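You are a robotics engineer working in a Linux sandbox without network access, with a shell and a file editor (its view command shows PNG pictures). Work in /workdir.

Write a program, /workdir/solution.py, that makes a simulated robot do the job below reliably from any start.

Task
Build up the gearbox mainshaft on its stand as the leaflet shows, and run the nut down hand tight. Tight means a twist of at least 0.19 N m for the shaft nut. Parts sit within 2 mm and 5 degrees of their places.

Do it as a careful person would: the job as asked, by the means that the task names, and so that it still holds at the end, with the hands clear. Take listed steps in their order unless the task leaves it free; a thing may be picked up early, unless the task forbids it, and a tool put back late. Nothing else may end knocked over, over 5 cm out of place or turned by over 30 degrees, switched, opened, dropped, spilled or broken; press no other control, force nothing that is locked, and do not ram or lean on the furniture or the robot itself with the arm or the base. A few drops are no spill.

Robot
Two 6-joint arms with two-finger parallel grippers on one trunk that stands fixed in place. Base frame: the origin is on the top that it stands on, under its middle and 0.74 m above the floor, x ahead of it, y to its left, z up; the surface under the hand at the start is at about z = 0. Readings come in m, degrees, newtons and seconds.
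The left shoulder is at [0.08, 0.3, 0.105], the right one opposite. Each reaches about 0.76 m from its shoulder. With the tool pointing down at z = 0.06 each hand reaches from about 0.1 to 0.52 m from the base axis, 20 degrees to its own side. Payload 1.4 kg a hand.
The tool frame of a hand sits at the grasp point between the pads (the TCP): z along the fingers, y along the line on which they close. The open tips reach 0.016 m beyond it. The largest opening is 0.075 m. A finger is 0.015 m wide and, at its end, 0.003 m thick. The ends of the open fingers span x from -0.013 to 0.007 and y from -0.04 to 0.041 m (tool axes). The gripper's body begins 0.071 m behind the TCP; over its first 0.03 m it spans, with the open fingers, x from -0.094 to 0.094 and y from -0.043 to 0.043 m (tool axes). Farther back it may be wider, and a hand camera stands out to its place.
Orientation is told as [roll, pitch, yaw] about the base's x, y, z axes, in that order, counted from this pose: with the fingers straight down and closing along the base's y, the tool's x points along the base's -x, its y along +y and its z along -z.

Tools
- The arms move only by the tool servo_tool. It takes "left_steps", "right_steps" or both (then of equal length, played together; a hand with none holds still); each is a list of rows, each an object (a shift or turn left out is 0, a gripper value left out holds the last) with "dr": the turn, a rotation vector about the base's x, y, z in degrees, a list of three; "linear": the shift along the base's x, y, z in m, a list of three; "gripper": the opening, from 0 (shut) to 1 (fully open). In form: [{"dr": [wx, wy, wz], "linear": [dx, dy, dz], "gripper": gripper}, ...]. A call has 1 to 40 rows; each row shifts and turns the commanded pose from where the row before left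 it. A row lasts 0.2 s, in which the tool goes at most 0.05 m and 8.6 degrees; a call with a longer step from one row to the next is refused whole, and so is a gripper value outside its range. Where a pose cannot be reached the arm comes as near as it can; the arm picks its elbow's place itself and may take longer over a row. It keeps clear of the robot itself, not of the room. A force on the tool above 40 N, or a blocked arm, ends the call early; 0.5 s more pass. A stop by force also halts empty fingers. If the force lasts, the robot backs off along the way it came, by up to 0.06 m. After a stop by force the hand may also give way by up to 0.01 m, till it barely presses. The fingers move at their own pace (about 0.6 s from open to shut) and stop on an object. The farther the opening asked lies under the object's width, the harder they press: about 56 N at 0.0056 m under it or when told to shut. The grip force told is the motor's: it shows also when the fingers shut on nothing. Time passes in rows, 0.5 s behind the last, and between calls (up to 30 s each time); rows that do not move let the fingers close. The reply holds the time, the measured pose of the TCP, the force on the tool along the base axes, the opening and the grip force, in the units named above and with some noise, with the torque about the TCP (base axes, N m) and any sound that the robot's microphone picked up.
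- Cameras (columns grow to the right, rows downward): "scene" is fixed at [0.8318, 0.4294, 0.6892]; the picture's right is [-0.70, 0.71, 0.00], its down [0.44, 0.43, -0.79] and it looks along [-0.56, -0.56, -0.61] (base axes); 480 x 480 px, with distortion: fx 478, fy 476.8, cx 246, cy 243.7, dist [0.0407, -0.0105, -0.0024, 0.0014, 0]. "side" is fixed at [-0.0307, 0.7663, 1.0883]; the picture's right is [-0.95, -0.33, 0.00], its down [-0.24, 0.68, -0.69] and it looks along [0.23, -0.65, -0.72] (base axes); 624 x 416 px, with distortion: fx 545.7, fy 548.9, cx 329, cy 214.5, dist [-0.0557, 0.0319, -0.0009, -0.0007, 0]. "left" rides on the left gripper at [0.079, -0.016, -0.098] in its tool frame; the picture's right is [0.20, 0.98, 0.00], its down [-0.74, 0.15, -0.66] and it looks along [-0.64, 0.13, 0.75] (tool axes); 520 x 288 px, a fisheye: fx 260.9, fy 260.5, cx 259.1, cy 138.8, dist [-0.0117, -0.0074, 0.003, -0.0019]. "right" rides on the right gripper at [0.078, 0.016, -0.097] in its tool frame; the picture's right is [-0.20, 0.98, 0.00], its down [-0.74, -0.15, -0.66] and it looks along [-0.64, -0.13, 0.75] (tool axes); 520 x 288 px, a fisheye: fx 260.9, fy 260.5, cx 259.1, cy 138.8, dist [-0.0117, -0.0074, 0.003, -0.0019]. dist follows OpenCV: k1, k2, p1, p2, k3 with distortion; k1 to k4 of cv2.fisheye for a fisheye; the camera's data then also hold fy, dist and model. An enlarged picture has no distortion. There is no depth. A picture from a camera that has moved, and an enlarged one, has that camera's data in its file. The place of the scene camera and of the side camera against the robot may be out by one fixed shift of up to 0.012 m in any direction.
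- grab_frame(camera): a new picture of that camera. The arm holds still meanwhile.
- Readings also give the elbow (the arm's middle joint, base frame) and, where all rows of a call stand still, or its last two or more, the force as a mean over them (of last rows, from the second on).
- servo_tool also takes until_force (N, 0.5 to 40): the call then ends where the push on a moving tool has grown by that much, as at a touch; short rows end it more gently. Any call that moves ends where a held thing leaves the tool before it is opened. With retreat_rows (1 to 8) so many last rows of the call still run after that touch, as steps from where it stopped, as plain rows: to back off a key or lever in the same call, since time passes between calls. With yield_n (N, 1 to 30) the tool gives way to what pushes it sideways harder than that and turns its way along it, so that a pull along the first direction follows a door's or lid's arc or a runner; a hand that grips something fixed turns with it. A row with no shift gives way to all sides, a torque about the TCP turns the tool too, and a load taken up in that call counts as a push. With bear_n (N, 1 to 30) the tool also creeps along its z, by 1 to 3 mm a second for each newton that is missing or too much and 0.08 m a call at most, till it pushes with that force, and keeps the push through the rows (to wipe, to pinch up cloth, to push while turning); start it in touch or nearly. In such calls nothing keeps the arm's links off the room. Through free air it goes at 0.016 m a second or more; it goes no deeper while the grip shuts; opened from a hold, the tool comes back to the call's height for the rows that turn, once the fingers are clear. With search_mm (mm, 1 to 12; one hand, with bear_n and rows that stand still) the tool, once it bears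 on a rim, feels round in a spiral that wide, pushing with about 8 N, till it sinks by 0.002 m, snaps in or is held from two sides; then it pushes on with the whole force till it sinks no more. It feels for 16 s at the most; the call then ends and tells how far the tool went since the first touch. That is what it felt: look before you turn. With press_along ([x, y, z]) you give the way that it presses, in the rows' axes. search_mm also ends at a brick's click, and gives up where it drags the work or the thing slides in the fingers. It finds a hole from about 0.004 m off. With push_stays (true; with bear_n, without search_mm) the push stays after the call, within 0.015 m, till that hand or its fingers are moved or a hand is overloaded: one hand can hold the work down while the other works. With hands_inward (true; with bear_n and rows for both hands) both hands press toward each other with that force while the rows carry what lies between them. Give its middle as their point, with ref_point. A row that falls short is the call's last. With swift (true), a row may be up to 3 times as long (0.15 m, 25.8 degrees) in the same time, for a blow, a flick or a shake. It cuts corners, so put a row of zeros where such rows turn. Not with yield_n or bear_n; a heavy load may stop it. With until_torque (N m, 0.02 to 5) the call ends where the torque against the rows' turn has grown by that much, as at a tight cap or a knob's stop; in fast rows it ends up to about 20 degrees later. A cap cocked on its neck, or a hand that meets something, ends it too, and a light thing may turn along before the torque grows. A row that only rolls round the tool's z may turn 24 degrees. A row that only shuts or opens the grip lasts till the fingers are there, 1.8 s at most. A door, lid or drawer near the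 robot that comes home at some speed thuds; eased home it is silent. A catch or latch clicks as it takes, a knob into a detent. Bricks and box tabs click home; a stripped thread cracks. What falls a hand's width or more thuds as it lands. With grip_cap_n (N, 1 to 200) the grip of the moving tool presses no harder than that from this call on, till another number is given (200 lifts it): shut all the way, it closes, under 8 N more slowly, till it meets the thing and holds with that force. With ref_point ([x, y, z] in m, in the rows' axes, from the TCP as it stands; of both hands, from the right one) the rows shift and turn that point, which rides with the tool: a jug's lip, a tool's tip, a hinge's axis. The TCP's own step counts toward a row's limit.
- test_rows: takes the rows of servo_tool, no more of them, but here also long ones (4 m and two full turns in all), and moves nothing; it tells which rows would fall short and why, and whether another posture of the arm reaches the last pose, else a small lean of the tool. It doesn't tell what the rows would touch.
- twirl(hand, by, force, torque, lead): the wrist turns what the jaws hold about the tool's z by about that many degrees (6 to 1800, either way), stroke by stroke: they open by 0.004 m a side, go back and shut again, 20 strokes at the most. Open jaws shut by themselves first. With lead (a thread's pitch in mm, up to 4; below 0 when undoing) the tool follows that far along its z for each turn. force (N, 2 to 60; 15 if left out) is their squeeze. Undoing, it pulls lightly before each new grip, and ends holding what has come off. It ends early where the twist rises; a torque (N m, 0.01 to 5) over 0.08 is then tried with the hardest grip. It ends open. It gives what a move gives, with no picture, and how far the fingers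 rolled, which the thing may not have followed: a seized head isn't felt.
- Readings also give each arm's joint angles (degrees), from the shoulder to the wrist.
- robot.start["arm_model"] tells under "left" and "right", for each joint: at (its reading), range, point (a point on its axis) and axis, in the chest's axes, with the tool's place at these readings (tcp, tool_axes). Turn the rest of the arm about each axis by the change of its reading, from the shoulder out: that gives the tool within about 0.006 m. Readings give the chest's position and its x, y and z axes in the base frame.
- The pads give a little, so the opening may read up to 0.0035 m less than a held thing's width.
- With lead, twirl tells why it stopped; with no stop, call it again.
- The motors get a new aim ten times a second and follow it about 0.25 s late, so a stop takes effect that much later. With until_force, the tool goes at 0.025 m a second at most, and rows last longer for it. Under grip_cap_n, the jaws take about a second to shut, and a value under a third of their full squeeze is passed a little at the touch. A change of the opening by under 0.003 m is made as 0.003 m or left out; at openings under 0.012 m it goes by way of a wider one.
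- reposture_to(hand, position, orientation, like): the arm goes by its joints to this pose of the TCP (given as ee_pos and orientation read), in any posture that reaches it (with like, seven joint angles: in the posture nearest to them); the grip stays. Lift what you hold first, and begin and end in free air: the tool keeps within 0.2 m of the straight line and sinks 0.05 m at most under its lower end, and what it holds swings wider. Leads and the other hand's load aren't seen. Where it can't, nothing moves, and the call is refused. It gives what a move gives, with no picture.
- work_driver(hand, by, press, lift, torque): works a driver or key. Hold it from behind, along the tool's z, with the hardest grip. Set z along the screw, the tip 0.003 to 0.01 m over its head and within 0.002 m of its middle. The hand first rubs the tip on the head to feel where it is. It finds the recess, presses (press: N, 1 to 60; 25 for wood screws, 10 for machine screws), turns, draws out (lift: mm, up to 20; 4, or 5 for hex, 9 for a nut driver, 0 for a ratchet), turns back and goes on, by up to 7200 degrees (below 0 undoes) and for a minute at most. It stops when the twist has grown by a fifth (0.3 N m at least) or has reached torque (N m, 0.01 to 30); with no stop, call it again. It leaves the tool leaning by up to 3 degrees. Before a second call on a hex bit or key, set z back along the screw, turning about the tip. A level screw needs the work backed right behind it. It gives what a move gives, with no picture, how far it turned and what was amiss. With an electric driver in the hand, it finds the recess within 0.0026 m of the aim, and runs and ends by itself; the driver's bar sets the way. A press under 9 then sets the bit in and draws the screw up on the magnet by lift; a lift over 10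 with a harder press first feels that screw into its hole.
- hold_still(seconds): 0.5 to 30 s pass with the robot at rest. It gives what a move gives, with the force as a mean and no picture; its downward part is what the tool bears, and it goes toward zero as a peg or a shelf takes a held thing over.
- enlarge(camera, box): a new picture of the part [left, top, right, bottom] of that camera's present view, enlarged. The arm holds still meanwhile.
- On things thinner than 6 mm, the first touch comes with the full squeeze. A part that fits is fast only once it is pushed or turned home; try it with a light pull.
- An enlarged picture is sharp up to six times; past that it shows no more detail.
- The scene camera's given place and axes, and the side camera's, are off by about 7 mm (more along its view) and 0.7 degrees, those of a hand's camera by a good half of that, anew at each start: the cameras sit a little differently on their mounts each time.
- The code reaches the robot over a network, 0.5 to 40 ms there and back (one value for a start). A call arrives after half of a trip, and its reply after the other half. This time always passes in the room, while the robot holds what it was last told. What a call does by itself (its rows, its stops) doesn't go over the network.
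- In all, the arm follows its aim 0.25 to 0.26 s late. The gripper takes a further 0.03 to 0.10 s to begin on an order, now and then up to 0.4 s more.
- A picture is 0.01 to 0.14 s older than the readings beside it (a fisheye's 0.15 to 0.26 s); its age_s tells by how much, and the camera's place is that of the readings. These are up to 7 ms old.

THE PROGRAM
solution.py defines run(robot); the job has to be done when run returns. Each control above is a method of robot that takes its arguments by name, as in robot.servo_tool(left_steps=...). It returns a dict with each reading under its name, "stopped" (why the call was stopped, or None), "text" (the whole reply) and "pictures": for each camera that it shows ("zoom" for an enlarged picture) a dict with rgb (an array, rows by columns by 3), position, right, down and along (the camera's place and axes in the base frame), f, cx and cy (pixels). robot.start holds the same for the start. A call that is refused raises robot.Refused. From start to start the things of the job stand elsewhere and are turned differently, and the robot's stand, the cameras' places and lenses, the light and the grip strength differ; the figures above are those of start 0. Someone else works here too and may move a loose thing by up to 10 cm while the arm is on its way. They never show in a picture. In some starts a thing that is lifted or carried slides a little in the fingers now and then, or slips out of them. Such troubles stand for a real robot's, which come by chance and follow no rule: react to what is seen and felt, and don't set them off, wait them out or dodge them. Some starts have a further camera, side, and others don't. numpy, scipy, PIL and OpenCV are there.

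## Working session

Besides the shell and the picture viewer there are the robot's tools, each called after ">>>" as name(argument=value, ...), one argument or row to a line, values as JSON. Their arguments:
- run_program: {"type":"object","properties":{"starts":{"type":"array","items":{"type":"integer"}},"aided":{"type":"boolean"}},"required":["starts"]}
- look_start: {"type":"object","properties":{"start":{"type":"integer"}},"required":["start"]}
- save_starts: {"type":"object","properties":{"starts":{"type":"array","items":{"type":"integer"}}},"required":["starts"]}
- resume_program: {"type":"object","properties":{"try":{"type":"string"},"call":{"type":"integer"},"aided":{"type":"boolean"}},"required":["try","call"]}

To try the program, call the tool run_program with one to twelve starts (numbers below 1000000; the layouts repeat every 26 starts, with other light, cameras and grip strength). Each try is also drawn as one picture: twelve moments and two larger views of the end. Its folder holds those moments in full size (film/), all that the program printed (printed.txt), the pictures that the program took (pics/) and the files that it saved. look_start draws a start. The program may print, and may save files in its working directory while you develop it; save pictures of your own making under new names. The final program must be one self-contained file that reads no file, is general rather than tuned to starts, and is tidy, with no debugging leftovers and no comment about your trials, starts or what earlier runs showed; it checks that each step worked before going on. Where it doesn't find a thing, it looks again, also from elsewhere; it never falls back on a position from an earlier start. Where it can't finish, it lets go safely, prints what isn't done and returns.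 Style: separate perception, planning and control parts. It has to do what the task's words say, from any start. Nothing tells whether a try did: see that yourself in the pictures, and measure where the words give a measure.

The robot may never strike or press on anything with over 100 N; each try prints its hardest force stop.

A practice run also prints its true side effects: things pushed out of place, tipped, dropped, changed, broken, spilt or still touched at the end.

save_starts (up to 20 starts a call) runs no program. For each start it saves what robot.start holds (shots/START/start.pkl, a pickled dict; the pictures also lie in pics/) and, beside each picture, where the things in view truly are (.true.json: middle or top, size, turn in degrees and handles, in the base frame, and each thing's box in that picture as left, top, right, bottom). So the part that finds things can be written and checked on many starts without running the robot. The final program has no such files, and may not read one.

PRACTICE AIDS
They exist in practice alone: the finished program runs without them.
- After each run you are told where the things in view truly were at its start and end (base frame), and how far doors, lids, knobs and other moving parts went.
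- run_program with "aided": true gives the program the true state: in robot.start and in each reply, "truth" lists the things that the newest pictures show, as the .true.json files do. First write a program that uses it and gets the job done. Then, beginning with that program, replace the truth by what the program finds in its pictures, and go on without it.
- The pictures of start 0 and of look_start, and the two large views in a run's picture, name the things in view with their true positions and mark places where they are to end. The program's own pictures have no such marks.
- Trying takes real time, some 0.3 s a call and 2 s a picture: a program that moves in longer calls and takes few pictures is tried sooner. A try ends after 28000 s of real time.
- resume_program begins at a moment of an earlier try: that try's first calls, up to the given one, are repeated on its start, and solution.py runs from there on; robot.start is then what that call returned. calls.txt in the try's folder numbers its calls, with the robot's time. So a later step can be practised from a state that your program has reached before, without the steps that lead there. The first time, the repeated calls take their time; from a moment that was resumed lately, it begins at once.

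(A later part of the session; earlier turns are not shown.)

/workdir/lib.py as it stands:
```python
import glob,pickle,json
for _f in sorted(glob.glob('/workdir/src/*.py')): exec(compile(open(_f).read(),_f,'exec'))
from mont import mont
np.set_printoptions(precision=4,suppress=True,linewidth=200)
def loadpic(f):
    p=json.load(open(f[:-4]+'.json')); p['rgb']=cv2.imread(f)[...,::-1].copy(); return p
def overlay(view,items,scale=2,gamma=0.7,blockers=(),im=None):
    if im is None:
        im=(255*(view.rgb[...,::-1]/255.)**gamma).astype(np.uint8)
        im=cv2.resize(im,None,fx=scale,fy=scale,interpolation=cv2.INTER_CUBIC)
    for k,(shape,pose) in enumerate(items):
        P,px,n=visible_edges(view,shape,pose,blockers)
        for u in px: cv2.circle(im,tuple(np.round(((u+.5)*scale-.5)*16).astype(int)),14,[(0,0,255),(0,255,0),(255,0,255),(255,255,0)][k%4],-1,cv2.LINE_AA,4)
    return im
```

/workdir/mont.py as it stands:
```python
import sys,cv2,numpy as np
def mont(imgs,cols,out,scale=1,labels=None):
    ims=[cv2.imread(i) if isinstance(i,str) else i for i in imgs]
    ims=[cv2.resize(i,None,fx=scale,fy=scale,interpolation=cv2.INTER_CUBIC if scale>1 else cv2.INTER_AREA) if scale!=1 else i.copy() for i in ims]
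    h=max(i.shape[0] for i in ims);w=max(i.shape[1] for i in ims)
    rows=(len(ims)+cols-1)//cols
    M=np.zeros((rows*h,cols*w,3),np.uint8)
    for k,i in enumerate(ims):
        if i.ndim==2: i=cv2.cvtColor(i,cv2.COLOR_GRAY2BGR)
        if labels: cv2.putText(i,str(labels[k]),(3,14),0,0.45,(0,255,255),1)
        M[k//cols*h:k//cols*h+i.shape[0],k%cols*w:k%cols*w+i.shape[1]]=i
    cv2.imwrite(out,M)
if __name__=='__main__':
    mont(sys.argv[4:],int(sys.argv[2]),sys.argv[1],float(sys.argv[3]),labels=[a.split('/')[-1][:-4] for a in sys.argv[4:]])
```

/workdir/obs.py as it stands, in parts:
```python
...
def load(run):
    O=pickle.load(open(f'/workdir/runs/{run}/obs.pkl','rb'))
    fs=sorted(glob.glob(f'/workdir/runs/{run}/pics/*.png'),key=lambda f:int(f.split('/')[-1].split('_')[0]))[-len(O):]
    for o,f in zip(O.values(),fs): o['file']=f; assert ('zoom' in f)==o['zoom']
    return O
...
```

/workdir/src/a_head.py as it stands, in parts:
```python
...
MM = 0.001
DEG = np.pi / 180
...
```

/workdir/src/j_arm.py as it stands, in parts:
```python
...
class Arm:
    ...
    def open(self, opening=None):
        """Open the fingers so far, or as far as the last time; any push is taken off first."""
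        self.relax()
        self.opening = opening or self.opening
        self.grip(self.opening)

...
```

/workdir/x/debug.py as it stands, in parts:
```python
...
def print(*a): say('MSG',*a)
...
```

>>> run_program(
  starts=[52,54,57,58,60,61,71,72,67,65,74,69],
)

```text
start 52: the program ran to its end; ended at 1422 s after 1425 calls; force stops 1, the hardest at 41 N; side effects: none; picture: runs/027_start52/film.png
truly, at the start (base frame, m): thrust washer middle [0.238, 0.092, 0.019], turned -89.0 degrees; large needle bearing middle [0.383, -0.3, 0.014], turned 83.0 degrees; large gear middle [0.467, 0.248, 0.014], turned 52.0 degrees; synchro ring middle [0.24, 0.007, 0.02], turned -89.0 degrees; synchro hub middle [0.148, -0.418, 0.008], turned 106.0 degrees; selector sleeve middle [0.389, 0.028, 0.012], turned 173.0 degrees; synchro ring middle [0.242, -0.078, 0.02], turned -89.0 degrees; small needle bearing middle [0.417, -0.136, 0.013], turned -39.0 degrees; small gear middle [0.402, -0.405, 0.013], turned -116.0 degrees; spacer middle [0.258, -0.319, 0.006], turned -91.0 degrees; ball bearing middle [0.167, -0.312, 0.007], turned 134.0 degrees; shaft nut middle [0.121, 0.077, 0.008], turned -107.0 degrees; leaflet middle [0.61, -0.203, 0.133], turned -100.0 degrees; parts board middle [0.24, 0.007, 0.008], turned -89.0 degrees
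truly, at the end (base frame, m): thrust washer middle [0.3, -0.2, 0.053], turned -170.0 degrees; large needle bearing middle [0.3, -0.2, 0.069], turned 66.0 degrees; large gear middle [0.3, -0.2, 0.069], turned -75.0 degrees; synchro ring middle [0.3, -0.2, 0.079], turned -155.0 degrees; synchro hub middle [0.3, -0.2, 0.091], turned 149.0 degrees; selector sleeve middle [0.3, -0.2, 0.09], turned 149.0 degrees; synchro ring middle [0.3, -0.2, 0.103], turned -147.0 degrees; small needle bearing middle [0.3, -0.2, 0.112], turned -16.0 degrees; small gear middle [0.3, -0.2, 0.112], turned -76.0 degrees; spacer middle [0.3, -0.2, 0.131], turned -33.0 degrees; ball bearing middle [0.3, -0.2, 0.144], turned -156.0 degrees; shaft nut middle [0.3, -0.2, 0.16], turned 101.0 degrees
  236s #225 STOP stopped in row 3 (right hand): the force on the tool passed its limit at 41 N (the readings are from after the stop); the commanded pose is now the measured one 
 1418s #1423 MSG The mainshaft is built up and its nut is tight.
cpu 113

start 54: the program ran to its end; ended at 1415 s after 1419 calls; force stops 0; side effects: none; picture: runs/027_start54/film.png
truly, at the start (base frame, m): thrust washer middle [0.122, 0.068, 0.019], turned -97.0 degrees; large needle bearing middle [0.348, -0.47, 0.014], turned -156.0 degrees; large gear middle [0.375, -0.033, 0.014], turned 146.0 degrees; synchro ring middle [0.112, -0.016, 0.02], turned -97.0 degrees; synchro hub middle [0.259, -0.316, 0.008], turned -33.0 degrees; selector sleeve middle [0.437, 0.174, 0.012], turned 149.0 degrees; synchro ring middle [0.101, -0.101, 0.02], turned -97.0 degrees; small needle bearing middle [0.33, -0.333, 0.013], turned -64.0 degrees; small gear middle [0.409, -0.379, 0.013], turned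 -57.0 degrees; spacer middle [0.129, -0.231, 0.006], turned 8.0 degrees; ball bearing middle [0.171, -0.553, 0.007], turned -146.0 degrees; shaft nut middle [0.221, 0.158, 0.008], turned -30.0 degrees; leaflet middle [0.608, -0.147, 0.133], turned -81.0 degrees; parts board middle [0.112, -0.016, 0.008], turned -97.0 degrees
truly, at the end (base frame, m): thrust washer middle [0.3, -0.2, 0.053], turned -175.0 degrees; large needle bearing middle [0.3, -0.2, 0.069], turned -126.0 degrees; large gear middle [0.3, -0.2, 0.069], turned 128.0 degrees; synchro ring middle [0.301, -0.2, 0.079], turned -158.0 degrees; synchro hub middle [0.3, -0.2, 0.091], turned 30.0 degrees; selector sleeve middle [0.3, -0.2, 0.09], turned 110.0 degrees; synchro ring middle [0.3, -0.2, 0.103], turned -134.0 degrees; small needle bearing middle [0.3, -0.2, 0.112], turned -35.0 degrees; small gear middle [0.3, -0.2, 0.112], turned -22.0 degrees; spacer middle [0.3, -0.2, 0.131], turned 6.0 degrees; ball bearing middle [0.3, -0.2, 0.144], turned -58.0 degrees; shaft nut middle [0.3, -0.2, 0.16], turned -158.0 degrees
 1411s #1417 MSG The mainshaft is built up and its nut is tight.
cpu 132

start 57: the program ran to its end; ended at 405 s after 362 calls; force stops 0; side effects: none; picture: runs/027_start57/film.png
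truly, at the start (base frame, m): thrust washer middle [0.119, 0.08, 0.019], turned -93.0 degrees; large needle bearing middle [0.281, -0.338, 0.014], turned -93.0 degrees; large gear middle [0.351, -0.029, 0.014], turned 39.0 degrees; synchro ring middle [0.115, -0.005, 0.02], turned -93.0 degrees; synchro hub middle [0.417, -0.499, 0.008], turned 137.0 degrees; selector sleeve middle [0.439, -0.208, 0.012], turned -158.0 degrees; synchro ring middle [0.11, -0.09, 0.02], turned -93.0 degrees; small needle bearing middle [0.158, -0.273, 0.013], turned -165.0 degrees; small gear middle [0.437, -0.382, 0.013], turned -84.0 degrees; spacer middle [0.409, -0.292, 0.006], turned 119.0 degrees; ball bearing middle [0.296, -0.605, 0.007], turned 113.0 degrees; shaft nut middle [0.426, 0.082, 0.008], turned -102.0 degrees; leaflet middle [0.607, -0.19, 0.133], turned -93.0 degrees; parts board middle [0.115, -0.005, 0.008], turned -93.0 degrees
truly, at the end (base frame, m): thrust washer middle [0.3, -0.2, 0.056], turned -166.0 degrees; large needle bearing middle [0.281, -0.338, 0.014], turned -93.0 degrees; large gear middle [0.351, -0.029, 0.014], turned 39.0 degrees; synchro ring middle [0.115, -0.005, 0.02], turned -93.0 degrees; synchro hub middle [0.417, -0.499, 0.008], turned 137.0 degrees; selector sleeve middle [0.439, -0.208, 0.012], turned -158.0 degrees; synchro ring middle [0.11, -0.09, 0.02], turned -93.0 degrees; small needle bearing middle [0.158, -0.273, 0.013], turned -165.0 degrees; small gear middle [0.437, -0.382, 0.013], turned -84.0 degrees; spacer middle [0.409, -0.292, 0.006], turned 119.0 degrees; ball bearing middle [0.296, -0.605, 0.007], turned 113.0 degrees; shaft nut middle [0.426, 0.082, 0.008], turned -102.0 degrees
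  229s #195 MSG the thrust washer is not seen on its seat; trying again
  254s #219 MSG the fingers did not close on the thrust washer; trying again
  282s #246 MSG the fingers did not close on the thrust washer; trying again
  310s #274 MSG the fingers did not close on the thrust washer; trying again
  336s #299 MSG the fingers did not close on the thrust washer; trying again
  361s #322 MSG the fingers did not close on the thrust washer; trying again
  388s #349 MSG the fingers did not close on the thrust washer; trying again
  401s #360 MSG Stopped: the thrust washer could not be fitted. Not fitted: thrust washer, large needle bearing, large gear, lower synchro ring, synchro hub, selector sleeve, upper synchro ring, small needle bearing, small gear, spacer, ball bearing, shaft nut.
cpu 63

start 58: the program ran to its end; ended at 1299 s after 1268 calls; force stops 0; side effects: none; picture: runs/027_start58/film.png
truly, at the start (base frame, m): thrust washer middle [0.261, 0.243, 0.019], turned -114.0 degrees; large needle bearing middle [0.195, -0.529, 0.014], turned 66.0 degrees; large gear middle [0.151, -0.082, 0.014], turned 109.0 degrees; synchro ring middle [0.226, 0.166, 0.02], turned -114.0 degrees; synchro hub middle [0.37, -0.2, 0.008], turned 118.0 degrees; selector sleeve middle [0.416, 0.098, 0.012], turned -100.0 degrees; synchro ring middle [0.191, 0.088, 0.02], turned -114.0 degrees; small needle bearing middle [0.396, -0.039, 0.013], turned 79.0 degrees; small gear middle [0.336, -0.295, 0.013], turned -105.0 degrees; spacer middle [0.294, -0.209, 0.006], turned -31.0 degrees; ball bearing middle [0.43, -0.327, 0.007], turned 41.0 degrees; shaft nut middle [0.534, 0.283, 0.008], turned -50.0 degrees; parts board middle [0.226, 0.166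, 0.008], turned -114.0 degrees; leaflet middle [0.6, -0.027, 0.133], turned -94.0 degrees
truly, at the end (base frame, m): thrust washer middle [0.3, -0.1, 0.053], turned 138.0 degrees; large needle bearing middle [0.3, -0.1, 0.069], turned 166.0 degrees; large gear middle [0.3, -0.1, 0.069], turned 113.0 degrees; synchro ring middle [0.3, -0.1, 0.079], turned -145.0 degrees; synchro hub middle [0.3, -0.1, 0.091], turned 150.0 degrees; selector sleeve middle [0.3, -0.1, 0.09], turned -111.0 degrees; synchro ring middle [0.3, -0.1, 0.103], turned -145.0 degrees; small needle bearing middle [0.3, -0.1, 0.112], turned 121.0 degrees; small gear middle [0.3, -0.1, 0.112], turned -66.0 degrees; spacer middle [0.3, -0.1, 0.131], turned -12.0 degrees; ball bearing middle [0.3, -0.1, 0.144], turned 86.0 degrees; shaft nut middle [0.3, -0.1, 0.16], turned -158.0 degrees; parts board middle [0.226, 0.166, 0.008], turned -114.0 degrees
 1294s #1266 MSG The mainshaft is built up and its nut is tight.
cpu 105

start 60: the program ran to its end; ended at 2166 s after 1908 calls; force stops 0; side effects: none; picture: runs/027_start60/film.png
truly, at the start (base frame, m): thrust washer middle [0.259, 0.209, 0.019], turned -69.0 degrees; large needle bearing middle [0.133, -0.353, 0.014], turned 138.0 degrees; large gear middle [0.424, 0.188, 0.014], turned 165.0 degrees; synchro ring middle [0.289, 0.13, 0.02], turned -69.0 degrees; synchro hub middle [0.333, -0.221, 0.008], turned -124.0 degrees; selector sleeve middle [0.429, -0.005, 0.012], turned -112.0 degrees; synchro ring middle [0.319, 0.05, 0.02], turned -69.0 degrees; small needle bearing middle [0.118, -0.152, 0.013], turned 36.0 degrees; small gear middle [0.344, -0.343, 0.013], turned -115.0 degrees; spacer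 middle [0.241, -0.279, 0.006], turned 78.0 degrees; ball bearing middle [0.44, -0.448, 0.007], turned 46.0 degrees; shaft nut middle [0.18, 0.329, 0.008], turned 20.0 degrees; parts board middle [0.289, 0.13, 0.008], turned -69.0 degrees; leaflet middle [0.618, -0.104, 0.133], turned -100.0 degrees
truly, at the end (base frame, m): large needle bearing middle [0.3, -0.1, 0.069], turned -30.0 degrees; large gear middle [0.3, -0.1, 0.069], turned 124.0 degrees; synchro ring middle [0.301, -0.1, 0.079], turned -64.0 degrees; synchro hub middle [0.3, -0.1, 0.091], turned -90.0 degrees; selector sleeve middle [0.3, -0.1, 0.09], turned -90.0 degrees; synchro ring middle [0.3, -0.1, 0.103], turned -66.0 degrees; small needle bearing middle [0.166, -0.09, 0.014], turned 62.0 degrees; small gear middle [0.344, -0.343, 0.013], turned -115.0 degrees; spacer middle [0.241, -0.279, 0.006], turned 78.0 degrees; ball bearing middle [0.44, -0.448, 0.007], turned 46.0 degrees; shaft nut middle [0.18, 0.329, 0.008], turned 20.0 degrees; parts board middle [0.289, 0.13, 0.008], turned -69.0 degrees
  619s #621 STOP stopped in row 13 (right hand): the held thing left the tool; the commanded pose is now the measured one 
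  619s #621 MSG the right arm was stopped on its way (stopped in row 13 (right hand): the held thing left the tool; the commanded pose is now the measured one); trying again
  878s #834 MSG the small needle bearing is not to be seen; trying again
 1137s #1049 MSG the small needle bearing is not to be seen; trying again
 1388s #1263 MSG the small needle bearing is not to be seen; trying again
 1643s #1478 MSG the small needle bearing is not to be seen; trying again
 1906s #1692 MSG the small needle bearing is not to be seen; trying again
 2163s #1905 MSG the small needle bearing is not to be seen; trying again
 2164s #1906 MSG Stopped: the small needle bearing could not be fitted. Not fitted: small needle bearing, small gear, spacer, ball bearing, shaft nut.
cpu 319

start 61: the program ran to its end; ended at 1409 s after 1392 calls; force stops 0; side effects: none; picture: runs/027_start61/film.png
truly, at the start (base frame, m): thrust washer middle [0.204, 0.189, 0.019], turned -117.0 degrees; large needle bearing middle [0.182, -0.145, 0.014], turned -8.0 degrees; large gear middle [0.377, -0.249, 0.014], turned 166.0 degrees; synchro ring middle [0.165, 0.114, 0.02], turned -117.0 degrees; synchro hub middle [0.166, -0.075, 0.008], turned 36.0 degrees; selector sleeve middle [0.368, 0.118, 0.012], turned 160.0 degrees; synchro ring middle [0.126, 0.038, 0.02], turned -117.0 degrees; small needle bearing middle [0.398, -0.055, 0.013], turned -7.0 degrees; small gear middle [0.272, -0.248, 0.013], turned -105.0 degrees; spacer middle [0.113, -0.176, 0.006], turned 151.0 degrees; ball bearing middle [0.119, -0.406, 0.007], turned 153.0 degrees; shaft nut middle [0.163, 0.313, 0.008], turned -98.0 degrees; leaflet middle [0.592, -0.199, 0.133], turned -104.0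 degrees; parts board middle [0.165, 0.114, 0.008], turned -117.0 degrees
truly, at the end (base frame, m): thrust washer middle [0.3, -0.1, 0.053], turned -144.0 degrees; large needle bearing middle [0.3, -0.1, 0.069], turned 11.0 degrees; large gear middle [0.3, -0.101, 0.069], turned -163.0 degrees; synchro ring middle [0.3, -0.1, 0.079], turned -145.0 degrees; synchro hub middle [0.3, -0.1, 0.091], turned 30.0 degrees; selector sleeve middle [0.3, -0.1, 0.09], turned 130.0 degrees; synchro ring middle [0.3, -0.1, 0.103], turned -147.0 degrees; small needle bearing middle [0.3, -0.1, 0.112], turned 34.0 degrees; small gear middle [0.3, -0.1, 0.112], turned -61.0 degrees; spacer middle [0.3, -0.1, 0.131], turned 159.0 degrees; ball bearing middle [0.3, -0.1, 0.144], turned -166.0 degrees; shaft nut middle [0.3, -0.1, 0.16], turned 121.0 degrees; parts board middle [0.165, 0.114, 0.008], turned -117.0 degrees
  526s #537 MSG the upper synchro ring is not seen on its seat; trying again
 1405s #1390 MSG The mainshaft is built up and its nut is tight.
cpu 120

start 71: the program ran to its end; ended at 1471 s after 1492 calls; force stops 1, the hardest at 45 N; side effects: none; picture: runs/027_start71/film.png
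truly, at the start (base frame, m): thrust washer middle [0.232, 0.426, 0.019], turned -87.0 degrees; large needle bearing middle [0.191, -0.048, 0.014], turned -91.0 degrees; large gear middle [0.343, 0.35, 0.014], turned -1.0 degrees; synchro ring middle [0.237, 0.341, 0.02], turned -87.0 degrees; synchro hub middle [0.125, -0.013, 0.008], turned -59.0 degrees; selector sleeve middle [0.157, 0.102, 0.012], turned 138.0 degrees; synchro ring middle [0.242, 0.257, 0.02], turned -87.0 degrees; small needle bearing middle [0.08, 0.097, 0.013], turned -54.0 degrees; small gear middle [0.304, -0.178, 0.013], turned -109.0 degrees; spacer middle [0.066, -0.169, 0.006], turned -129.0 degrees; ball bearing middle [0.508, -0.146, 0.007], turned -108.0 degrees; shaft nut middle [0.438, 0.407, 0.008], turned -54.0 degrees; leaflet middle [0.524, 0.136, 0.133], turned -90.0 degrees; parts board middle [0.237, 0.341, 0.008], turned -87.0 degrees
truly, at the end (base frame, m): thrust washer middle [0.3, 0.1, 0.053], turned 150.0 degrees; large needle bearing middle [0.3, 0.1, 0.069], turned -61.0 degrees; large gear middle [0.3, 0.1, 0.069], turned -52.0 degrees; synchro ring middle [0.3, 0.1, 0.079], turned 147.0 degrees; synchro hub middle [0.3, 0.1, 0.091], turned -31.0 degrees; selector sleeve middle [0.3, 0.1, 0.09], turned 130.0 degrees; synchro ring middle [0.3, 0.1, 0.103], turned -55.0 degrees; small needle bearing middle [0.3, 0.1, 0.112], turned -34.0 degrees; small gear middle [0.3, 0.1, 0.112], turned -75.0 degrees; spacer middle [0.3, 0.1, 0.131], turned -64.0 degrees; ball bearing middle [0.3, 0.1, 0.144], turned -68.0 degrees; shaft nut middle [0.3, 0.1, 0.16], turned 140.0 degrees; parts board middle [0.237, 0.341, 0.008], turned -87.0 degrees
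  238s #232 STOP stopped in row 3 (left hand): the force on the tool passed its limit at 45 N (the readings are from after the stop); the commanded pose is now the measured one 
 1467s #1490 MSG The mainshaft is built up and its nut is tight.
cpu 109

start 72: the program ran to its end; ended at 692 s after 708 calls; force stops 1, the hardest at 41 N; side effects: none; picture: runs/027_start72/film.png
truly, at the start (base frame, m): thrust washer middle [0.21, 0.193, 0.019], turned -59.0 degrees; large needle bearing middle [0.285, -0.395, 0.014], turned -175.0 degrees; large gear middle [0.12, -0.177, 0.014], turned -81.0 degrees; synchro ring middle [0.254, 0.12, 0.02], turned -59.0 degrees; synchro hub middle [0.379, -0.179, 0.008], turned -87.0 degrees; selector sleeve middle [0.197, -0.079, 0.012], turned 39.0 degrees; synchro ring middle [0.297, 0.047, 0.02], turned -59.0 degrees; small needle bearing middle [0.135, -0.259, 0.013], turned -149.0 degrees; small gear middle [0.38, -0.281, 0.013], turned -74.0 degrees; spacer middle [0.258, -0.267, 0.006], turned -59.0 degrees; ball bearing middle [0.407, -0.529, 0.007], turned 42.0 degrees; shaft nut middle [0.442, 0.174, 0.008], turned 177.0 degrees; parts board middle [0.254, 0.12, 0.008], turned -59.0 degrees; leaflet middle [0.627, -0.07, 0.133], turned -99.0 degrees
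truly, at the end (base frame, m): thrust washer middle [0.3, -0.1, 0.053], turned -32.0 degrees; large needle bearing middle [0.3, -0.1, 0.069], turned -102.0 degrees; large gear middle [0.3, -0.1, 0.069], turned -5.0 degrees; synchro ring middle [0.3, -0.1, 0.079], turned -67.0 degrees; synchro hub middle [0.3, -0.1, 0.091], turned -30.0 degrees; selector sleeve middle [0.3, -0.1, 0.09], turned 70.0 degrees; synchro ring middle [0.3, -0.093, 0.105], turned -60.0 degrees; small needle bearing middle [0.135, -0.259, 0.013], turned -149.0 degrees; small gear middle [0.38, -0.281, 0.013], turned -74.0 degrees; spacer middle [0.258, -0.267, 0.006], turned -59.0 degrees; ball bearing middle [0.407, -0.529, 0.007], turned 42.0 degrees; shaft nut middle [0.442, 0.174, 0.008], turned 177.0 degrees; parts board middle [0.254, 0.12, 0.008], turned -59.0 degrees
  232s #242 STOP stopped in row 1 (right hand): the force on the tool passed its limit at 41 N (the readings are from after the stop); the commanded pose is now the measured one 
  582s #608 MSG the small needle bearing is not where it was; trying again
  600s #625 MSG the small needle bearing is not where it was; trying again
  617s #640 MSG the small needle bearing is not where it was; trying again
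  636s #656 MSG the small needle bearing is not where it was; trying again
  652s #671 MSG the small needle bearing is not where it was; trying again
  669s #686 MSG the small needle bearing is not where it was; trying again
  686s #702 MSG the small needle bearing is not where it was; trying again
  689s #706 MSG Stopped: the small needle bearing could not be fitted. Not fitted: small needle bearing, small gear, spacer, ball bearing, shaft nut.
cpu 128

start 67: the program ran to its end; ended at 1141 s after 1126 calls; force stops 0; side effects: none; picture: runs/027_start67/film.png
truly, at the start (base frame, m): thrust washer middle [0.519, 0.408, 0.019], turned -166.0 degrees; large needle bearing middle [0.264, 0.08, 0.014], turned -105.0 degrees; large gear middle [0.659, 0.266, 0.014], turned 98.0 degrees; synchro ring middle [0.437, 0.387, 0.02], turned -166.0 degrees; synchro hub middle [0.468, 0.215, 0.008], turned -99.0 degrees; selector sleeve middle [0.538, 0.141, 0.012], turned 162.0 degrees; synchro ring middle [0.354, 0.366, 0.02], turned -166.0 degrees; small needle bearing middle [0.233, 0.278, 0.013], turned -131.0 degrees; small gear middle [0.13, 0.042, 0.013], turned -123.0 degrees; spacer middle [0.075, -0.072, 0.006], turned 118.0 degrees; ball bearing middle [0.319, -0.036, 0.007], turned -123.0 degrees; shaft nut middle [0.562, 0.495, 0.008], turned 37.0 degrees; parts board middle [0.437, 0.387, 0.008], turned -166.0 degrees; leaflet middle [0.562, -0.085, 0.133], turned -129.0 degrees
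truly, at the end (base frame, m): thrust washer middle [0.353, 0.142, 0.053], turned 154.0 degrees; large needle bearing middle [0.354, 0.141, 0.069], turned -87.0 degrees; large gear middle [0.354, 0.141, 0.069], turned 70.0 degrees; synchro ring middle [0.354, 0.142, 0.079], turned 153.0 degrees; synchro hub middle [0.354, 0.141, 0.091], turned -135.0 degrees; selector sleeve middle [0.354, 0.142, 0.09], turned 165.0 degrees; synchro ring middle [0.354, 0.142, 0.103], turned 153.0 degrees; small needle bearing middle [0.353, 0.141, 0.112], turned 177.0 degrees; small gear middle [0.353, 0.142, 0.112], turned -76.0 degrees; spacer middle [0.354, 0.142, 0.131], turned -134.0 degrees; ball bearing middle [0.353, 0.142, 0.144], turned -99.0 degrees; shaft nut middle [0.354, 0.141, 0.16], turned -39.0 degrees; parts board middle [0.437, 0.387, 0.008], turned -166.0 degrees
  435s #443 STOP stopped in row 6 (left hand): the held thing left the tool; the commanded pose is now the measured one 
  435s #443 MSG the left arm was stopped on its way (stopped in row 6 (left hand): the held thing left the tool; the commanded pose is now the measured one); trying again
 1136s #1124 MSG The mainshaft is built up and its nut is tight.
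cpu 107

start 65: the program ran to its end; ended at 1527 s after 1529 calls; force stops 1, the hardest at 40 N; side effects: none; picture: runs/027_start65/film.png
truly, at the start (base frame, m): thrust washer middle [0.152, 0.087, 0.019], turned -86.0 degrees; large needle bearing middle [0.36, -0.366, 0.014], turned 119.0 degrees; large gear middle [0.24, -0.317, 0.014], turned 149.0 degrees; synchro ring middle [0.158, 0.002, 0.02], turned -86.0 degrees; synchro hub middle [0.417, -0.252, 0.008], turned 47.0 degrees; selector sleeve middle [0.296, 0.227, 0.012], turned 165.0 degrees; synchro ring middle [0.163, -0.082, 0.02], turned -86.0 degrees; small needle bearing middle [0.159, -0.312, 0.013], turned 53.0 degrees; small gear middle [0.354, -0.481, 0.013], turned -79.0 degrees; spacer middle [0.207, -0.531, 0.006], turned 102.0 degrees; ball bearing middle [0.096, -0.509, 0.007], turned 99.0 degrees; shaft nut middle [0.375, -0.008, 0.008], turned -25.0 degrees; leaflet middle [0.618, -0.188, 0.133], turned -79.0 degrees; parts board middle [0.158, 0.002, 0.008], turned -86.0 degrees
truly, at the end (base frame, m): thrust washer middle [0.3, -0.2, 0.053], turned -160.0 degrees; large needle bearing middle [0.3, -0.2, 0.069], turned 134.0 degrees; large gear middle [0.3, -0.2, 0.069], turned -152.0 degrees; synchro ring middle [0.3, -0.2, 0.079], turned -151.0 degrees; synchro hub middle [0.3, -0.2, 0.091], turned 30.0 degrees; selector sleeve middle [0.3, -0.2, 0.09], turned 150.0 degrees; synchro ring middle [0.3, -0.2, 0.103], turned -155.0 degrees; small needle bearing middle [0.3, -0.2, 0.112], turned 129.0 degrees; small gear middle [0.3, -0.2, 0.112], turned -26.0 degrees; spacer middle [0.3, -0.2, 0.131], turned -178.0 degrees; ball bearing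 middle [0.3, -0.2, 0.144], turned -138.0 degrees; shaft nut middle [0.3, -0.2, 0.16], turned -77.0 degrees
  215s #210 STOP stopped in row 3 (right hand): the force on the tool passed its limit at 40 N (the readings are from after the stop); the commanded pose is now the measured one 
  431s #447 MSG the selector sleeve is not where it was; trying again
  570s #581 MSG the upper synchro ring is not seen on its seat; trying again
 1523s #1527 MSG The mainshaft is built up and its nut is tight.
cpu 131

start 74: the program ran to its end; ended at 1115 s after 1096 calls; force stops 0; side effects: none; picture: runs/027_start74/film.png
truly, at the start (base frame, m): thrust washer middle [0.211, 0.187, 0.019], turned -88.0 degrees; large needle bearing middle [0.097, -0.039, 0.014], turned 97.0 degrees; large gear middle [0.301, -0.258, 0.014], turned 162.0 degrees; synchro ring middle [0.214, 0.102, 0.02], turned -88.0 degrees; synchro hub middle [0.173, -0.281, 0.008], turned -77.0 degrees; selector sleeve middle [0.38, -0.024, 0.012], turned -16.0 degrees; synchro ring middle [0.217, 0.017, 0.02], turned -88.0 degrees; small needle bearing middle [0.136, -0.109, 0.013], turned -117.0 degrees; small gear middle [0.199, -0.381, 0.013], turned -91.0 degrees; spacer middle [0.483, -0.311, 0.006], turned 67.0 degrees; ball bearing middle [0.139, -0.5, 0.007], turned -165.0 degrees; shaft nut middle [0.049, 0.128, 0.008], turned 63.0 degrees; parts board middle [0.214, 0.102, 0.008], turned -88.0 degrees; leaflet middle [0.542, -0.007, 0.133], turned -87.0 degrees
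truly, at the end (base frame, m): thrust washer middle [0.25, -0.1, 0.053], turned -76.0 degrees; large needle bearing middle [0.25, -0.1, 0.069], turned -15.0 degrees; large gear middle [0.25, -0.1, 0.069], turned -156.0 degrees; synchro ring middle [0.25, -0.1, 0.079], turned -128.0 degrees; synchro hub middle [0.25, -0.1, 0.091], turned -30.0 degrees; selector sleeve middle [0.25, -0.1, 0.09], turned -30.0 degrees; synchro ring middle [0.25, -0.1, 0.103], turned -113.0 degrees; small needle bearing middle [0.25, -0.1, 0.112], turned -119.0 degrees; small gear middle [0.25, -0.1, 0.112], turned 16.0 degrees; spacer middle [0.25, -0.1, 0.131], turned 114.0 degrees; ball bearing middle [0.25, -0.1, 0.144], turned -30.0 degrees; shaft nut middle [0.25, -0.1, 0.16], turned 36.0 degrees; parts board middle [0.214, 0.102, 0.008], turned -88.0 degrees
 1109s #1094 MSG The mainshaft is built up and its nut is tight.
cpu 107

start 69: the program ran to its end; ended at 438 s after 412 calls; force stops 0; side effects: none; picture: runs/027_start69/film.png
truly, at the start (base frame, m): thrust washer middle [0.243, 0.162, 0.019], turned -93.0 degrees; large needle bearing middle [0.394, -0.564, 0.014], turned 164.0 degrees; large gear middle [0.134, 0.102, 0.014], turned 36.0 degrees; synchro ring middle [0.239, 0.078, 0.02], turned -93.0 degrees; synchro hub middle [0.404, -0.279, 0.008], turned -10.0 degrees; selector sleeve middle [0.172, -0.119, 0.012], turned -119.0 degrees; synchro ring middle [0.235, -0.007, 0.02], turned -93.0 degrees; small needle bearing middle [0.145, -0.394, 0.013], turned -132.0 degrees; small gear middle [0.258, -0.363, 0.013], turned -125.0 degrees; spacer middle [0.301, -0.448, 0.006], turned -10.0 degrees; ball bearing middle [0.318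, -0.565, 0.007], turned 64.0 degrees; shaft nut middle [0.349, -0.046, 0.008], turned 116.0 degrees; parts board middle [0.239, 0.078, 0.008], turned -93.0 degrees
truly, at the end (base frame, m): thrust washer middle [0.3, -0.2, 0.053], turned -168.0 degrees; large needle bearing middle [0.3, -0.2, 0.069], turned -154.0 degrees; large gear middle [0.3, -0.2, 0.069], turned -20.0 degrees; synchro ring middle [0.303, -0.199, 0.083], turned -152.0 degrees; synchro hub middle [0.404, -0.279, 0.008], turned -10.0 degrees; selector sleeve middle [0.172, -0.119, 0.012], turned -119.0 degrees; synchro ring middle [0.235, -0.007, 0.02], turned -93.0 degrees; small needle bearing middle [0.145, -0.394, 0.013], turned -132.0 degrees; small gear middle [0.258, -0.363, 0.013], turned -125.0 degrees; spacer middle [0.301, -0.448, 0.006], turned -10.0 degrees; ball bearing middle [0.318, -0.565, 0.007], turned 64.0 degrees; shaft nut middle [0.349, -0.046, 0.008], turned 116.0 degrees
  347s #335 MSG the lower synchro ring is not seen on its seat; trying again
  362s #348 MSG the lower synchro ring is not seen on the shaft; trying again
  374s #359 MSG the lower synchro ring is not seen on the shaft; trying again
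  387s #370 MSG the lower synchro ring is not seen on the shaft; trying again
  399s #381 MSG the lower synchro ring is not seen on the shaft; trying again
  412s #392 MSG the lower synchro ring is not seen on the shaft; trying again
  425s #403 MSG the lower synchro ring is not seen on the shaft; trying again
  434s #410 MSG Stopped: the lower synchro ring could not be fitted. Not fitted: lower synchro ring, synchro hub, selector sleeve, upper synchro ring, small needle bearing, small gear, spacer, ball bearing, shaft nut.
cpu 70
```

```bash
cd /workdir && grep -A52 "=========== thrust" runs/027_start57/trace.txt | tail -42 | cut -c1-170
```

```text
  198s #161 stand 0.55 n=114 surprise [ 2.   1.  -1.4] mm [-0.   0.1 -0. ] deg
  198s #161 sight [ -2.3   0.5 174.6] tilt [0.2 0.2] turn 0.0
  201s #164 settle True n=1 [0.3 0.8 0.7] mm [-0.   0.1  0. ] deg
  210s #174 lower to 105.0 short 1.3 off [-0.5 -0.1] F[0.8 0.1 1.2] T[-0.01, 0.06, -0.02] w40.7
  210s #175 held 0.57 [ 4.1 -0.  12.1] lean 34.4 roll 0.1 yaw 88.1 change [ 0.   0.  -0.2] 0.1 deg w40.7
  210s #175 stand 0.72 n=233 surprise [-0.7 -1.3  0.3] mm [-0.2  0.  -0.3] deg
  210s #175 sight [  1.6   1.8 105.1] tilt [0.9 0.4] turn 0.0
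  214s #179 settle True n=4 [-0.3  0.4  0.1] mm [ 0.  -0.  -0.1] deg
  219s #185 lower to 73.2 short 0.0 off [-0.6  0.3] F[0.  0.1 2.4] T[-0.05, 0.03, 0.03] w40.7
  220s #186 grip 58.0 F[ 0.3 -0.4  1.9] T[-0.05, 0.04, -0.02] w57.8
  222s #189 stand 0.64 n=352 surprise [-1.3 -1.  -0.8] mm [-0.3  0.2 -0.2] deg
  222s #189 see_fitted thrust washer 0.73 dz 3.4 xy [-0.  0.] tilt 5.5 yaw 0.2
  226s #191 visit right True [ 253.3 -275.8  147.7]
  226s #192 stand 0.68 n=398 surprise [-2.2  1.  -0. ] mm [0.2 0.4 0.9] deg
  226s #192 see_fitted thrust washer 0.72 dz 3.5 xy [-0.1  0.1] tilt 5.4 yaw -0.1
  229s #194 visit right True [ 213.  -213.9  147.7]
  229s #195 stand 0.49 n=341 surprise [ 0.9 -1.7  0.6] mm [ 0.  -0.3 -0.5] deg
  229s #195 see_fitted thrust washer 0.76 dz 3.3 xy [0. 0.] tilt 5.6 yaw -0.3
  229s #195 MSG the thrust washer is not seen on its seat; trying again
  229s #195 >recover thrust washer
  230s #196 grip 58.0 F[1.5 1.  1.9] T[0.05, -0.06, 0.05] w57.8
  234s #198 visit right True [ 253.5 -275.6  147.7]
  234s #199 stand 0.63 n=332 surprise [-0.   1.5  0.3] mm [-0.1 -0.1  0.8] deg
  234s #199 see_fitted thrust washer 0.76 dz 3.5 xy [-0.1  0.1] tilt 5.5 yaw -0.1
  237s #201 visit right True [ 213.3 -213.8  147.7]
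  237s #202 stand 0.53 n=326 surprise [ 0.8 -2.4  0.3] mm [-0.  -0.3 -0.6] deg
  237s #202 see_fitted thrust washer 0.77 dz 3.3 xy [0. 0.] tilt 5.7 yaw -0.6
  239s #203 grip 58.0 F[2.2 1.  0.7] T[0.05, 0.0, 0.03] w57.8
  241s #206 stand 0.55 n=282 surprise [2.8 2.3 3.1] mm [ 0.3 -0.8  0.4] deg
  241s #206 see_fitted thrust washer 0.67 dz 3.5 xy [-0.   0.1] tilt 5.3 yaw 0.2
  252s #218 settle False n=10 [-2.1  0.8 -0.7] mm [0.1 1.6 0.4] deg
  254s #219 grip 0.0 F[-12.6  -7.1   9.2] T[0.58, -0.75, -0.02] w24.5
  254s #219 MSG the fingers did not close on the thrust washer; trying again
  254s #219 >recover thrust washer
  255s #220 relax n=1 F[-6.2 -3.1  1.9] T[0.27, -0.94, 0.0] w24.7
  256s #221 grip 58.0 F[-5.1 -0.7  1.7] T[0.0, -0.31, -0.02] w57.6
  259s #224 stand 0.60 n=312 surprise [-0.1 -0.2  0.7] mm [ 0.   0.  -0.2] deg
  259s #224 see_fitted thrust washer 0.73 dz 3.4 xy [-0.   0.1] tilt 5.6 yaw 0.2
  262s #226 visit right True [ 253.7 -275.6  147.7]
  262s #227 stand 0.61 n=346 surprise [-2.8  0.9 -0.1] mm [0.1 0.3 0.7] deg
  262s #227 see_fitted thrust washer 0.75 dz 3.5 xy [-0.1  0.1] tilt 5.6 yaw 0.4
  266s #229 visit right True [ 213.4 -213.8  147.7]
```

```bash
cd /workdir && grep -A30 "=========== lower" runs/027_start69/trace.txt | tail -22 | cut -c1-170; echo;  grep -A42 "=========== upper" runs/027_start72/trace.txt | tail -34 | cut -c1-170
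```

```text
  307s #294 >come_over_shaft right facing 22 swerve 0
  312s #297 held 0.53 [ 3.8  0.1 13.5] lean 24.3 roll 0.2 yaw 72.2 change [ 0.  -0.1  0. ] 0.1 deg w50.2
  312s #297 stand 0.50 n=383 surprise [2.7 1.7 0.2] mm [ 0.2 -0.6  0.1] deg
  312s #297 sight [  0.1   0.6 175.1] tilt [0.8 0.3] turn 0.0
  314s #300 settle True n=1 [ 0.  -0.5  0.4] mm [ 0.1 -0.  -0.1] deg
  326s #312 lower to 89.0 short -0.8 off [ 1.2 -0.5] F[0.  0.1 1.4] T[-0.04, 0.08, -0.05] w50.2
  326s #313 held 0.56 [ 3.7  0.1 13.5] lean 24.4 roll 0.1 yaw 62.2 change [-0.  0.  0.] 0.1 deg w50.2
  326s #313 stand 0.47 n=557 surprise [ 0.7  0.1 -0.7] mm [-0.   0.1 -0.2] deg
  326s #313 sight [ 3.5  1.3 89. ] tilt [-0.7 -0.4] turn 0.0
  334s #323 settle False n=10 [ 1.3  0.3 -1.7] mm [ 0.4 -0.5  0. ] deg
  335s #325 lower to 78.9 short 3.1 off [2.4 0.9] F[-0.4  0.3  6.7] T[-0.03, 0.16, -0.03] w50.2
  337s #326 grip 64.7 F[-0.7  0.2  0.5] T[-0.06, -0.01, 0.02] w64.3
  339s #329 stand 0.57 n=641 surprise [-1.2 -1.  -0.6] mm [-0.2  0.5 -0.2] deg
  339s #329 see_fitted lower synchro ring 0.16 dz 11.1 xy [-0.1  0.2] tilt 0.6 yaw 1.7
  342s #331 visit right True [ 268.6 -258.9  139.7]
  342s #332 stand 0.49 n=714 surprise [ 5.1 -1.   2. ] mm [ 0.  -0.6  0.2] deg
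  342s #332 see_fitted lower synchro ring 0.14 dz 9.8 xy [ 1.4 -1.3] tilt 1.9 yaw 0.5
  347s #334 visit right True [ 236.1 -215.9  139.7]
  347s #335 stand 0.48 n=727 surprise [ 1.4 -0.4  2. ] mm [ 0.2 -0.5 -1.2] deg
  347s #335 see_fitted lower synchro ring 0.15 dz 10.6 xy [-0.   0.5] tilt 1.9 yaw 11.0
  347s #335 MSG the lower synchro ring is not seen on its seat; trying again
  347s #335 >recover lower synchro ring

  520s #547 >come_over_shaft left facing -59 swerve 0
  525s #550 held 0.63 [ 3.5  0.2 18.2] lean 28.5 roll -0.9 yaw -61.6 change [-0.  0. -0.] 0.1 deg w50.3
  525s #550 stand 0.51 n=404 surprise [-3.   3.  -0.8] mm [ 0.1 -0.  -0.2] deg
  525s #550 sight [  3.8  -2.3 176.7] tilt [-0.1  0.6] turn 0.0
  532s #558 settle True n=6 [-0.1  0.5 -0.5] mm [-0.5 -0.4  0.1] deg
  540s #566 lower to 107.5 short 0.2 off [0.2 0.5] F[ 2.6 -4.4  0.8] T[0.02, 0.04, 0.02] w50.3
  540s #567 held 0.58 [ 3.4  0.1 18.4] lean 28.6 roll -0.9 yaw -61.5 change [-0.1 -0.   0.2] 0.0 deg w50.3
  540s #567 stand 0.45 n=749 surprise [ 0.3  0.8 -0.2] mm [-0.  -0.1  0.1] deg
  540s #567 sight [ -2.8   2.4 107. ] tilt [ 0.1 -0.3] turn 0.0
  548s #577 settle False n=10 [-0.1 -0.1 -3.8] mm [-0.2 -0.2  0.1] deg
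  549s #579 lower to 101.5 short 3.6 off [ 0.4 -1.1] F[-2.1  2.4 -2.7] T[-0.07, 0.01, 0.01] w50.3
  549s #580 held 0.59 [ 3.4  0.1 18.4] lean 28.6 roll -0.9 yaw -61.5 change [ 0.  0. -0.] 0.0 deg w50.3
  549s #580 stand 0.43 n=736 surprise [-0.6  1.  -0.3] mm [ 0.  -0.1  0. ] deg
  549s #580 sight [  1.2  -1.3 105.2] tilt [-0.4  0.5] turn 0.0
  549s #580 >wriggle h 105.2
  553s #584 bear 0N [-1.8  7.4  0. ] mm [1.6 0.3 0.3] deg F[-1.8  1.4 -0.8] T[0.05, 0.02, -0.03] w50.3
  553s #584 wriggle n=4 h 101.3
  554s #586 lower to 101.5 short 2.1 off [-0.9  7. ] F[-1.2  2.3 -1.8] T[-0.07, -0.03, 0.04] w50.3
  555s #587 grip 64.7 F[-1.8  2.8 -2.6] T[-0.08, 0.03, -0.03] w64.3
  558s #590 stand 0.42 n=974 surprise [-0.6  0.5 -0.3] mm [ 0.1  0.2 -0. ] deg
  558s #590 see_fitted upper synchro ring 0.26 dz -1.1 xy [2.  1.5] tilt 1.7 yaw 2.6
  560s #592 visit left True [256.7 -52.  163.7]
  560s #593 stand 0.44 n=940 surprise [1.3 1.  0.2] mm [-0.1 -0.   0.7] deg
  560s #593 see_fitted upper synchro ring 0.14 dz -0.3 xy [0.1 0.1] tilt 2.2 yaw 5.2
  564s #595 visit left True [308.5 -37.1 163.7]
  564s #596 stand 0.38 n=964 surprise [-1.4  0.6 -0.7] mm [ 0.1 -0.1 -0.6] deg
  564s #596 see_fitted upper synchro ring 0.28 dz -2.3 xy [0.3 0. ] tilt 2.9 yaw 5.1
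  564s #596 >mount =========== small needle bearing
  564s #596 fetching [ 134.2 -261.1    0. ] right facing=-17.3 lean=-25.0 cost=5.7 opening=43.1 (array([0.1, 0. , 0. ]), np.float64(-0.02965740667871719))
  576s #600 relax n=2 F[ 0.4 -0.4  1.2] T[0.04, 0.06, -0.02] w75.1
  577s #601 grip 43.1 F[0.2 0.2 0. ] T[0.02, 0.04, 0.02] w42.8
  580s #605 loose_part small needle bearing 0.37 [ 133.4 -260.1   -0.4] off [-0.8  1.  -0.4] tilt 0.5
  582s #608 loose_part small needle bearing 0.27 [ 134.7 -259.9   -0.7] off [ 1.3  0.2 -0.7] tilt 0.3
  582s #608 MSG the small needle bearing is not where it was; trying again
```

```bash
cd /workdir && python3 mont.py v/a.png 4 0.55 runs/027_start57/o0189.jpg runs/027_start57/o0206.jpg runs/027_start69/o0313.jpg runs/027_start69/o0332.jpg runs/027_start72/o0580.jpg runs/027_start72/o0593.jpg runs/027_start72/o0605.jpg runs/027_start72/o0608.jpg
```

```text
(no output)
```

View /workdir/v/a.png

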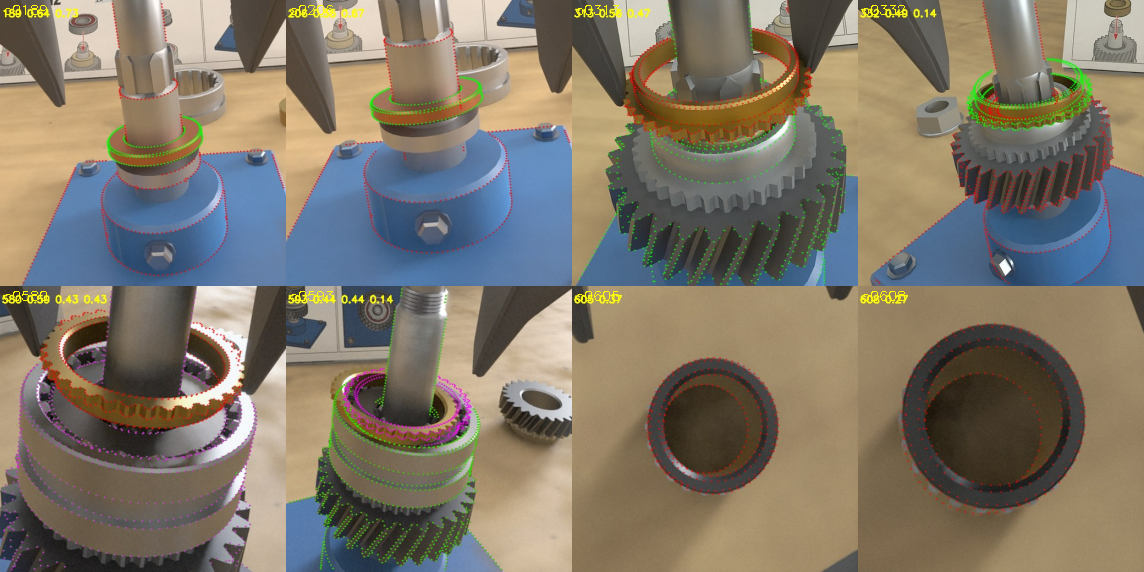

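```bash
cd /workdir && cat > t45.py <<'EOF'
from lib import *
import sys
np.set_printoptions(precision=2,suppress=True,linewidth=220)
L=pickle.load(open(f'runs/{sys.argv[1]}/log.pkl','rb')); a,b=map(int,sys.argv[2:4])
S=[l for l in L if a<=l['n']<=b]; p0=S[-1]
for u,l in zip(S,S[1:]):
    print(l['n'],l['by'][:6],'daim',(l['aim']-u['aim'])/DEG,'dq',(l['q']-u['q'])/DEG,'lead',(l['aim']-l['q']-l['sag'])/l['play'],'p',np.round((l['p']-p0['p'])/MM,1))
print(p0['sag']/DEG,p0['play']/DEG,p0['q']/DEG)
EOF
python3 t45.py 027_start69 312 325;python3 t45.py 027_start72 566 586
```

```text
314 settle daim [-0.   -0.2   0.67  0.    0.   -0.  ] dq [-0.08  0.15  0.65  0.   -0.06 -0.06] lead [ 0.29  0.23  0.8  -0.61  0.05  0.04] p [-1.6 -0.7  3.2]
315 settle daim [ 0.   -0.36  0.13  0.    0.    0.  ] dq [-0.05 -0.02  0.01  0.01 -0.02 -0.04] lead [ 0.38 -0.03  0.93 -0.62  0.07  0.08] p [-1.7 -0.7  3.2]
316 settle daim [ 0.   -0.36  0.22  0.    0.    0.  ] dq [ 0.03 -0.01  0.01  0.    0.01  0.03] lead [ 0.32 -0.29  1.09 -0.62  0.06  0.05] p [-1.7 -0.7  3.1]
317 settle daim [-0.   -0.36  0.22  0.    0.   -0.  ] dq [-0.04 -0.1   0.43 -0.03 -0.03 -0.03] lead [ 0.39 -0.49  0.94 -0.6   0.08  0.08] p [-3.4 -1.5  0.8]
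318 settle daim [ 0.   -0.59  0.   -0.22  0.    0.  ] dq [ 0.04 -0.02  0.17 -0.05 -0.03 -0.05] lead [ 0.32 -0.93  0.83 -0.71  0.11  0.13] p [-3.9 -1.6 -0. ]
319 settle daim [-0.   -0.71  0.   -0.44  0.   -0.  ] dq [ 0.   -0.65 -0.02 -0.04  0.07  0.08] lead [ 0.31 -0.98  0.84 -0.97  0.05  0.05] p [-3.7 -1.5  2.6]
320 settle daim [ 0.   -0.07  0.   -0.41  0.    0.  ] dq [-0.06 -0.28 -0.01 -0.51 -0.1  -0.06] lead [ 0.41 -0.81  0.84 -0.91  0.13  0.11] p [-1.8 -0.6  4.4]
321 settle daim [ 0.   -0.    0.14  0.    0.    0.  ] dq [-0.06 -0.11  0.15 -0.24 -0.02 -0.05] lead [ 0.52 -0.77  0.83 -0.77  0.15  0.15] p [-1.4 -0.6  4.4]
322 settle daim [-0.   -0.    0.21  0.    0.   -0.  ] dq [ 0.02 -0.09  0.36 -0.27  0.01  0.02] lead [ 0.47 -0.7   0.72 -0.59  0.14  0.13] p [-1.8 -0.8  3.1]
323 settle daim [ 0.    2.49 -2.75  2.81  0.    0.  ] dq [ 0.06  0.93 -0.6   0.48  0.1   0.07] lead [ 0.35  0.49 -0.78  0.96  0.05  0.07] p [-1.1 -0.5  2.4]
325 glide daim [-0.12  0.23  3.65 -4.27 -0.07 -0.03] dq [-0.07  0.26  0.44 -0.8  -0.13 -0.06] lead [ 0.25  0.6   1.56 -1.34  0.1   0.11] p [0. 0. 0.]
[ 0.61 -0.03 -0.49 -0.03  0.19  0.4 ] [0.54 1.27 1.34 1.5  1.16 1.15] [ 22.15 -16.26 125.43  45.2   89.49   1.85]
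568 settle daim [-0.12  3.24  0.   -0.67  0.    0.  ] dq [-0.11  0.17  0.21 -0.59 -0.1  -0.02] lead [-0.05  0.95  0.93 -1.13  0.12  0.09] p [ 0.1 -5.5  2.7]
569 settle daim [-0.16  0.37 -0.   -0.35  0.    0.  ] dq [-0.04  0.35  0.04 -0.09 -0.03 -0.03] lead [-0.28  0.96  0.9  -1.26  0.14  0.12] p [ 0.3 -5.8 -0. ]
570 settle daim [-0.17 -0.    0.   -0.44  0.   -0.  ] dq [-0.    0.07  0.01 -0.68  0.17  0.07] lead [-0.6   0.91  0.89 -1.09  0.01  0.04] p [ 1.8 -8.1  0.3]
571 settle daim [-0.15 -2.86  0.27  0.    0.    0.  ] dq [-0.09 -0.17  0.01 -0.13 -0.04 -0.08] lead [-0.72 -0.86  1.1  -0.96  0.04  0.13] p [ 2.2 -8.4  0.7]
572 settle daim [-0.13 -0.37  0.48  0.    0.   -0.  ] dq [ 0.    0.06  0.09  0.04 -0.    0.01] lead [-0.97 -1.15  1.41 -0.99  0.05  0.12] p [ 2.1 -8.1  0.1]
573 settle daim [-0.13 -0.37  0.4  -0.    0.   -0.  ] dq [-0.02 -0.04  0.54 -0.1   0.03  0.08] lead [-1.18 -1.37  1.3  -0.92  0.02  0.04] p [ 1.3 -6.4 -2.9]
574 settle daim [-0.12 -0.46  0.   -0.09  0.   -0.  ] dq [-0.16 -0.04  0.08 -0.04 -0.03 -0.05] lead [-1.1  -1.65  1.13 -0.95  0.05  0.1 ] p [ 2.3 -5.6 -3.1]
575 settle daim [ 1.13 -0.48  0.   -0.12  0.   -0.  ] dq [ 0.33 -0.78 -0.12  0.1   0.04  0.01] lead [ 0.48 -1.44  1.22 -1.12  0.02  0.08] p [ 1.3 -6.   3.2]
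576 settle daim [ 0.    3.57 -0.   -0.22  0.   -0.93] dq [ 0.12  0.16  0.55 -0.71  0.01  0.02] lead [ 0.26  0.9   0.79 -0.77  0.01 -1.01] p [ 0.9 -7.   1. ]
577 settle daim [-0.79  0.17 -0.    0.    0.   -0.  ] dq [-0.35  0.49  0.04 -0.03 -0.09 -0.12] lead [-0.55  0.7   0.75 -0.81  0.08 -0.87] p [ 1.9 -6.5 -2.9]
579 glide daim [ 0.35 -0.78 -2.45  2.68 -0.13  0.74] dq [ 0.22 -0.04 -0.96  0.69  0.02  0.02] lead [-0.33  0.29 -0.42  0.65 -0.04 -0.04] p [ 2.3 -7.4  1.4]
582 glide daim [1.09 1.63 0.9  3.05 3.57 4.88] dq [0.46 0.11 0.16 2.01 2.76 3.84] lead [0.84 1.28 0.16 1.42 0.59 1.16] p [-0.8  0.4 -2.3]
584 bear daim [-0.55 -1.94  0.1  -3.96 -1.38 -0.73] dq [-0.07 -0.14 -0.05 -0.01  0.08  0.28] lead [-0.06  0.11  0.28 -1.48 -0.55 -0.  ] p [-0.8  0.4 -2.3]
586 glide daim [-0.07  0.53 -1.67  3.41  0.59 -0.15] dq [-0.24  0.08 -0.47  0.28 -0.16 -0.13] lead [ 0.26  0.4  -0.66  0.82  0.04 -0.03] p [0. 0. 0.]
[-0.04  0.12 -1.08  0.45 -0.58 -0.52] [0.54 1.54 1.28 1.36 1.29 0.87] [59.13 23.37 76.94 50.18 90.41  5.51]
```

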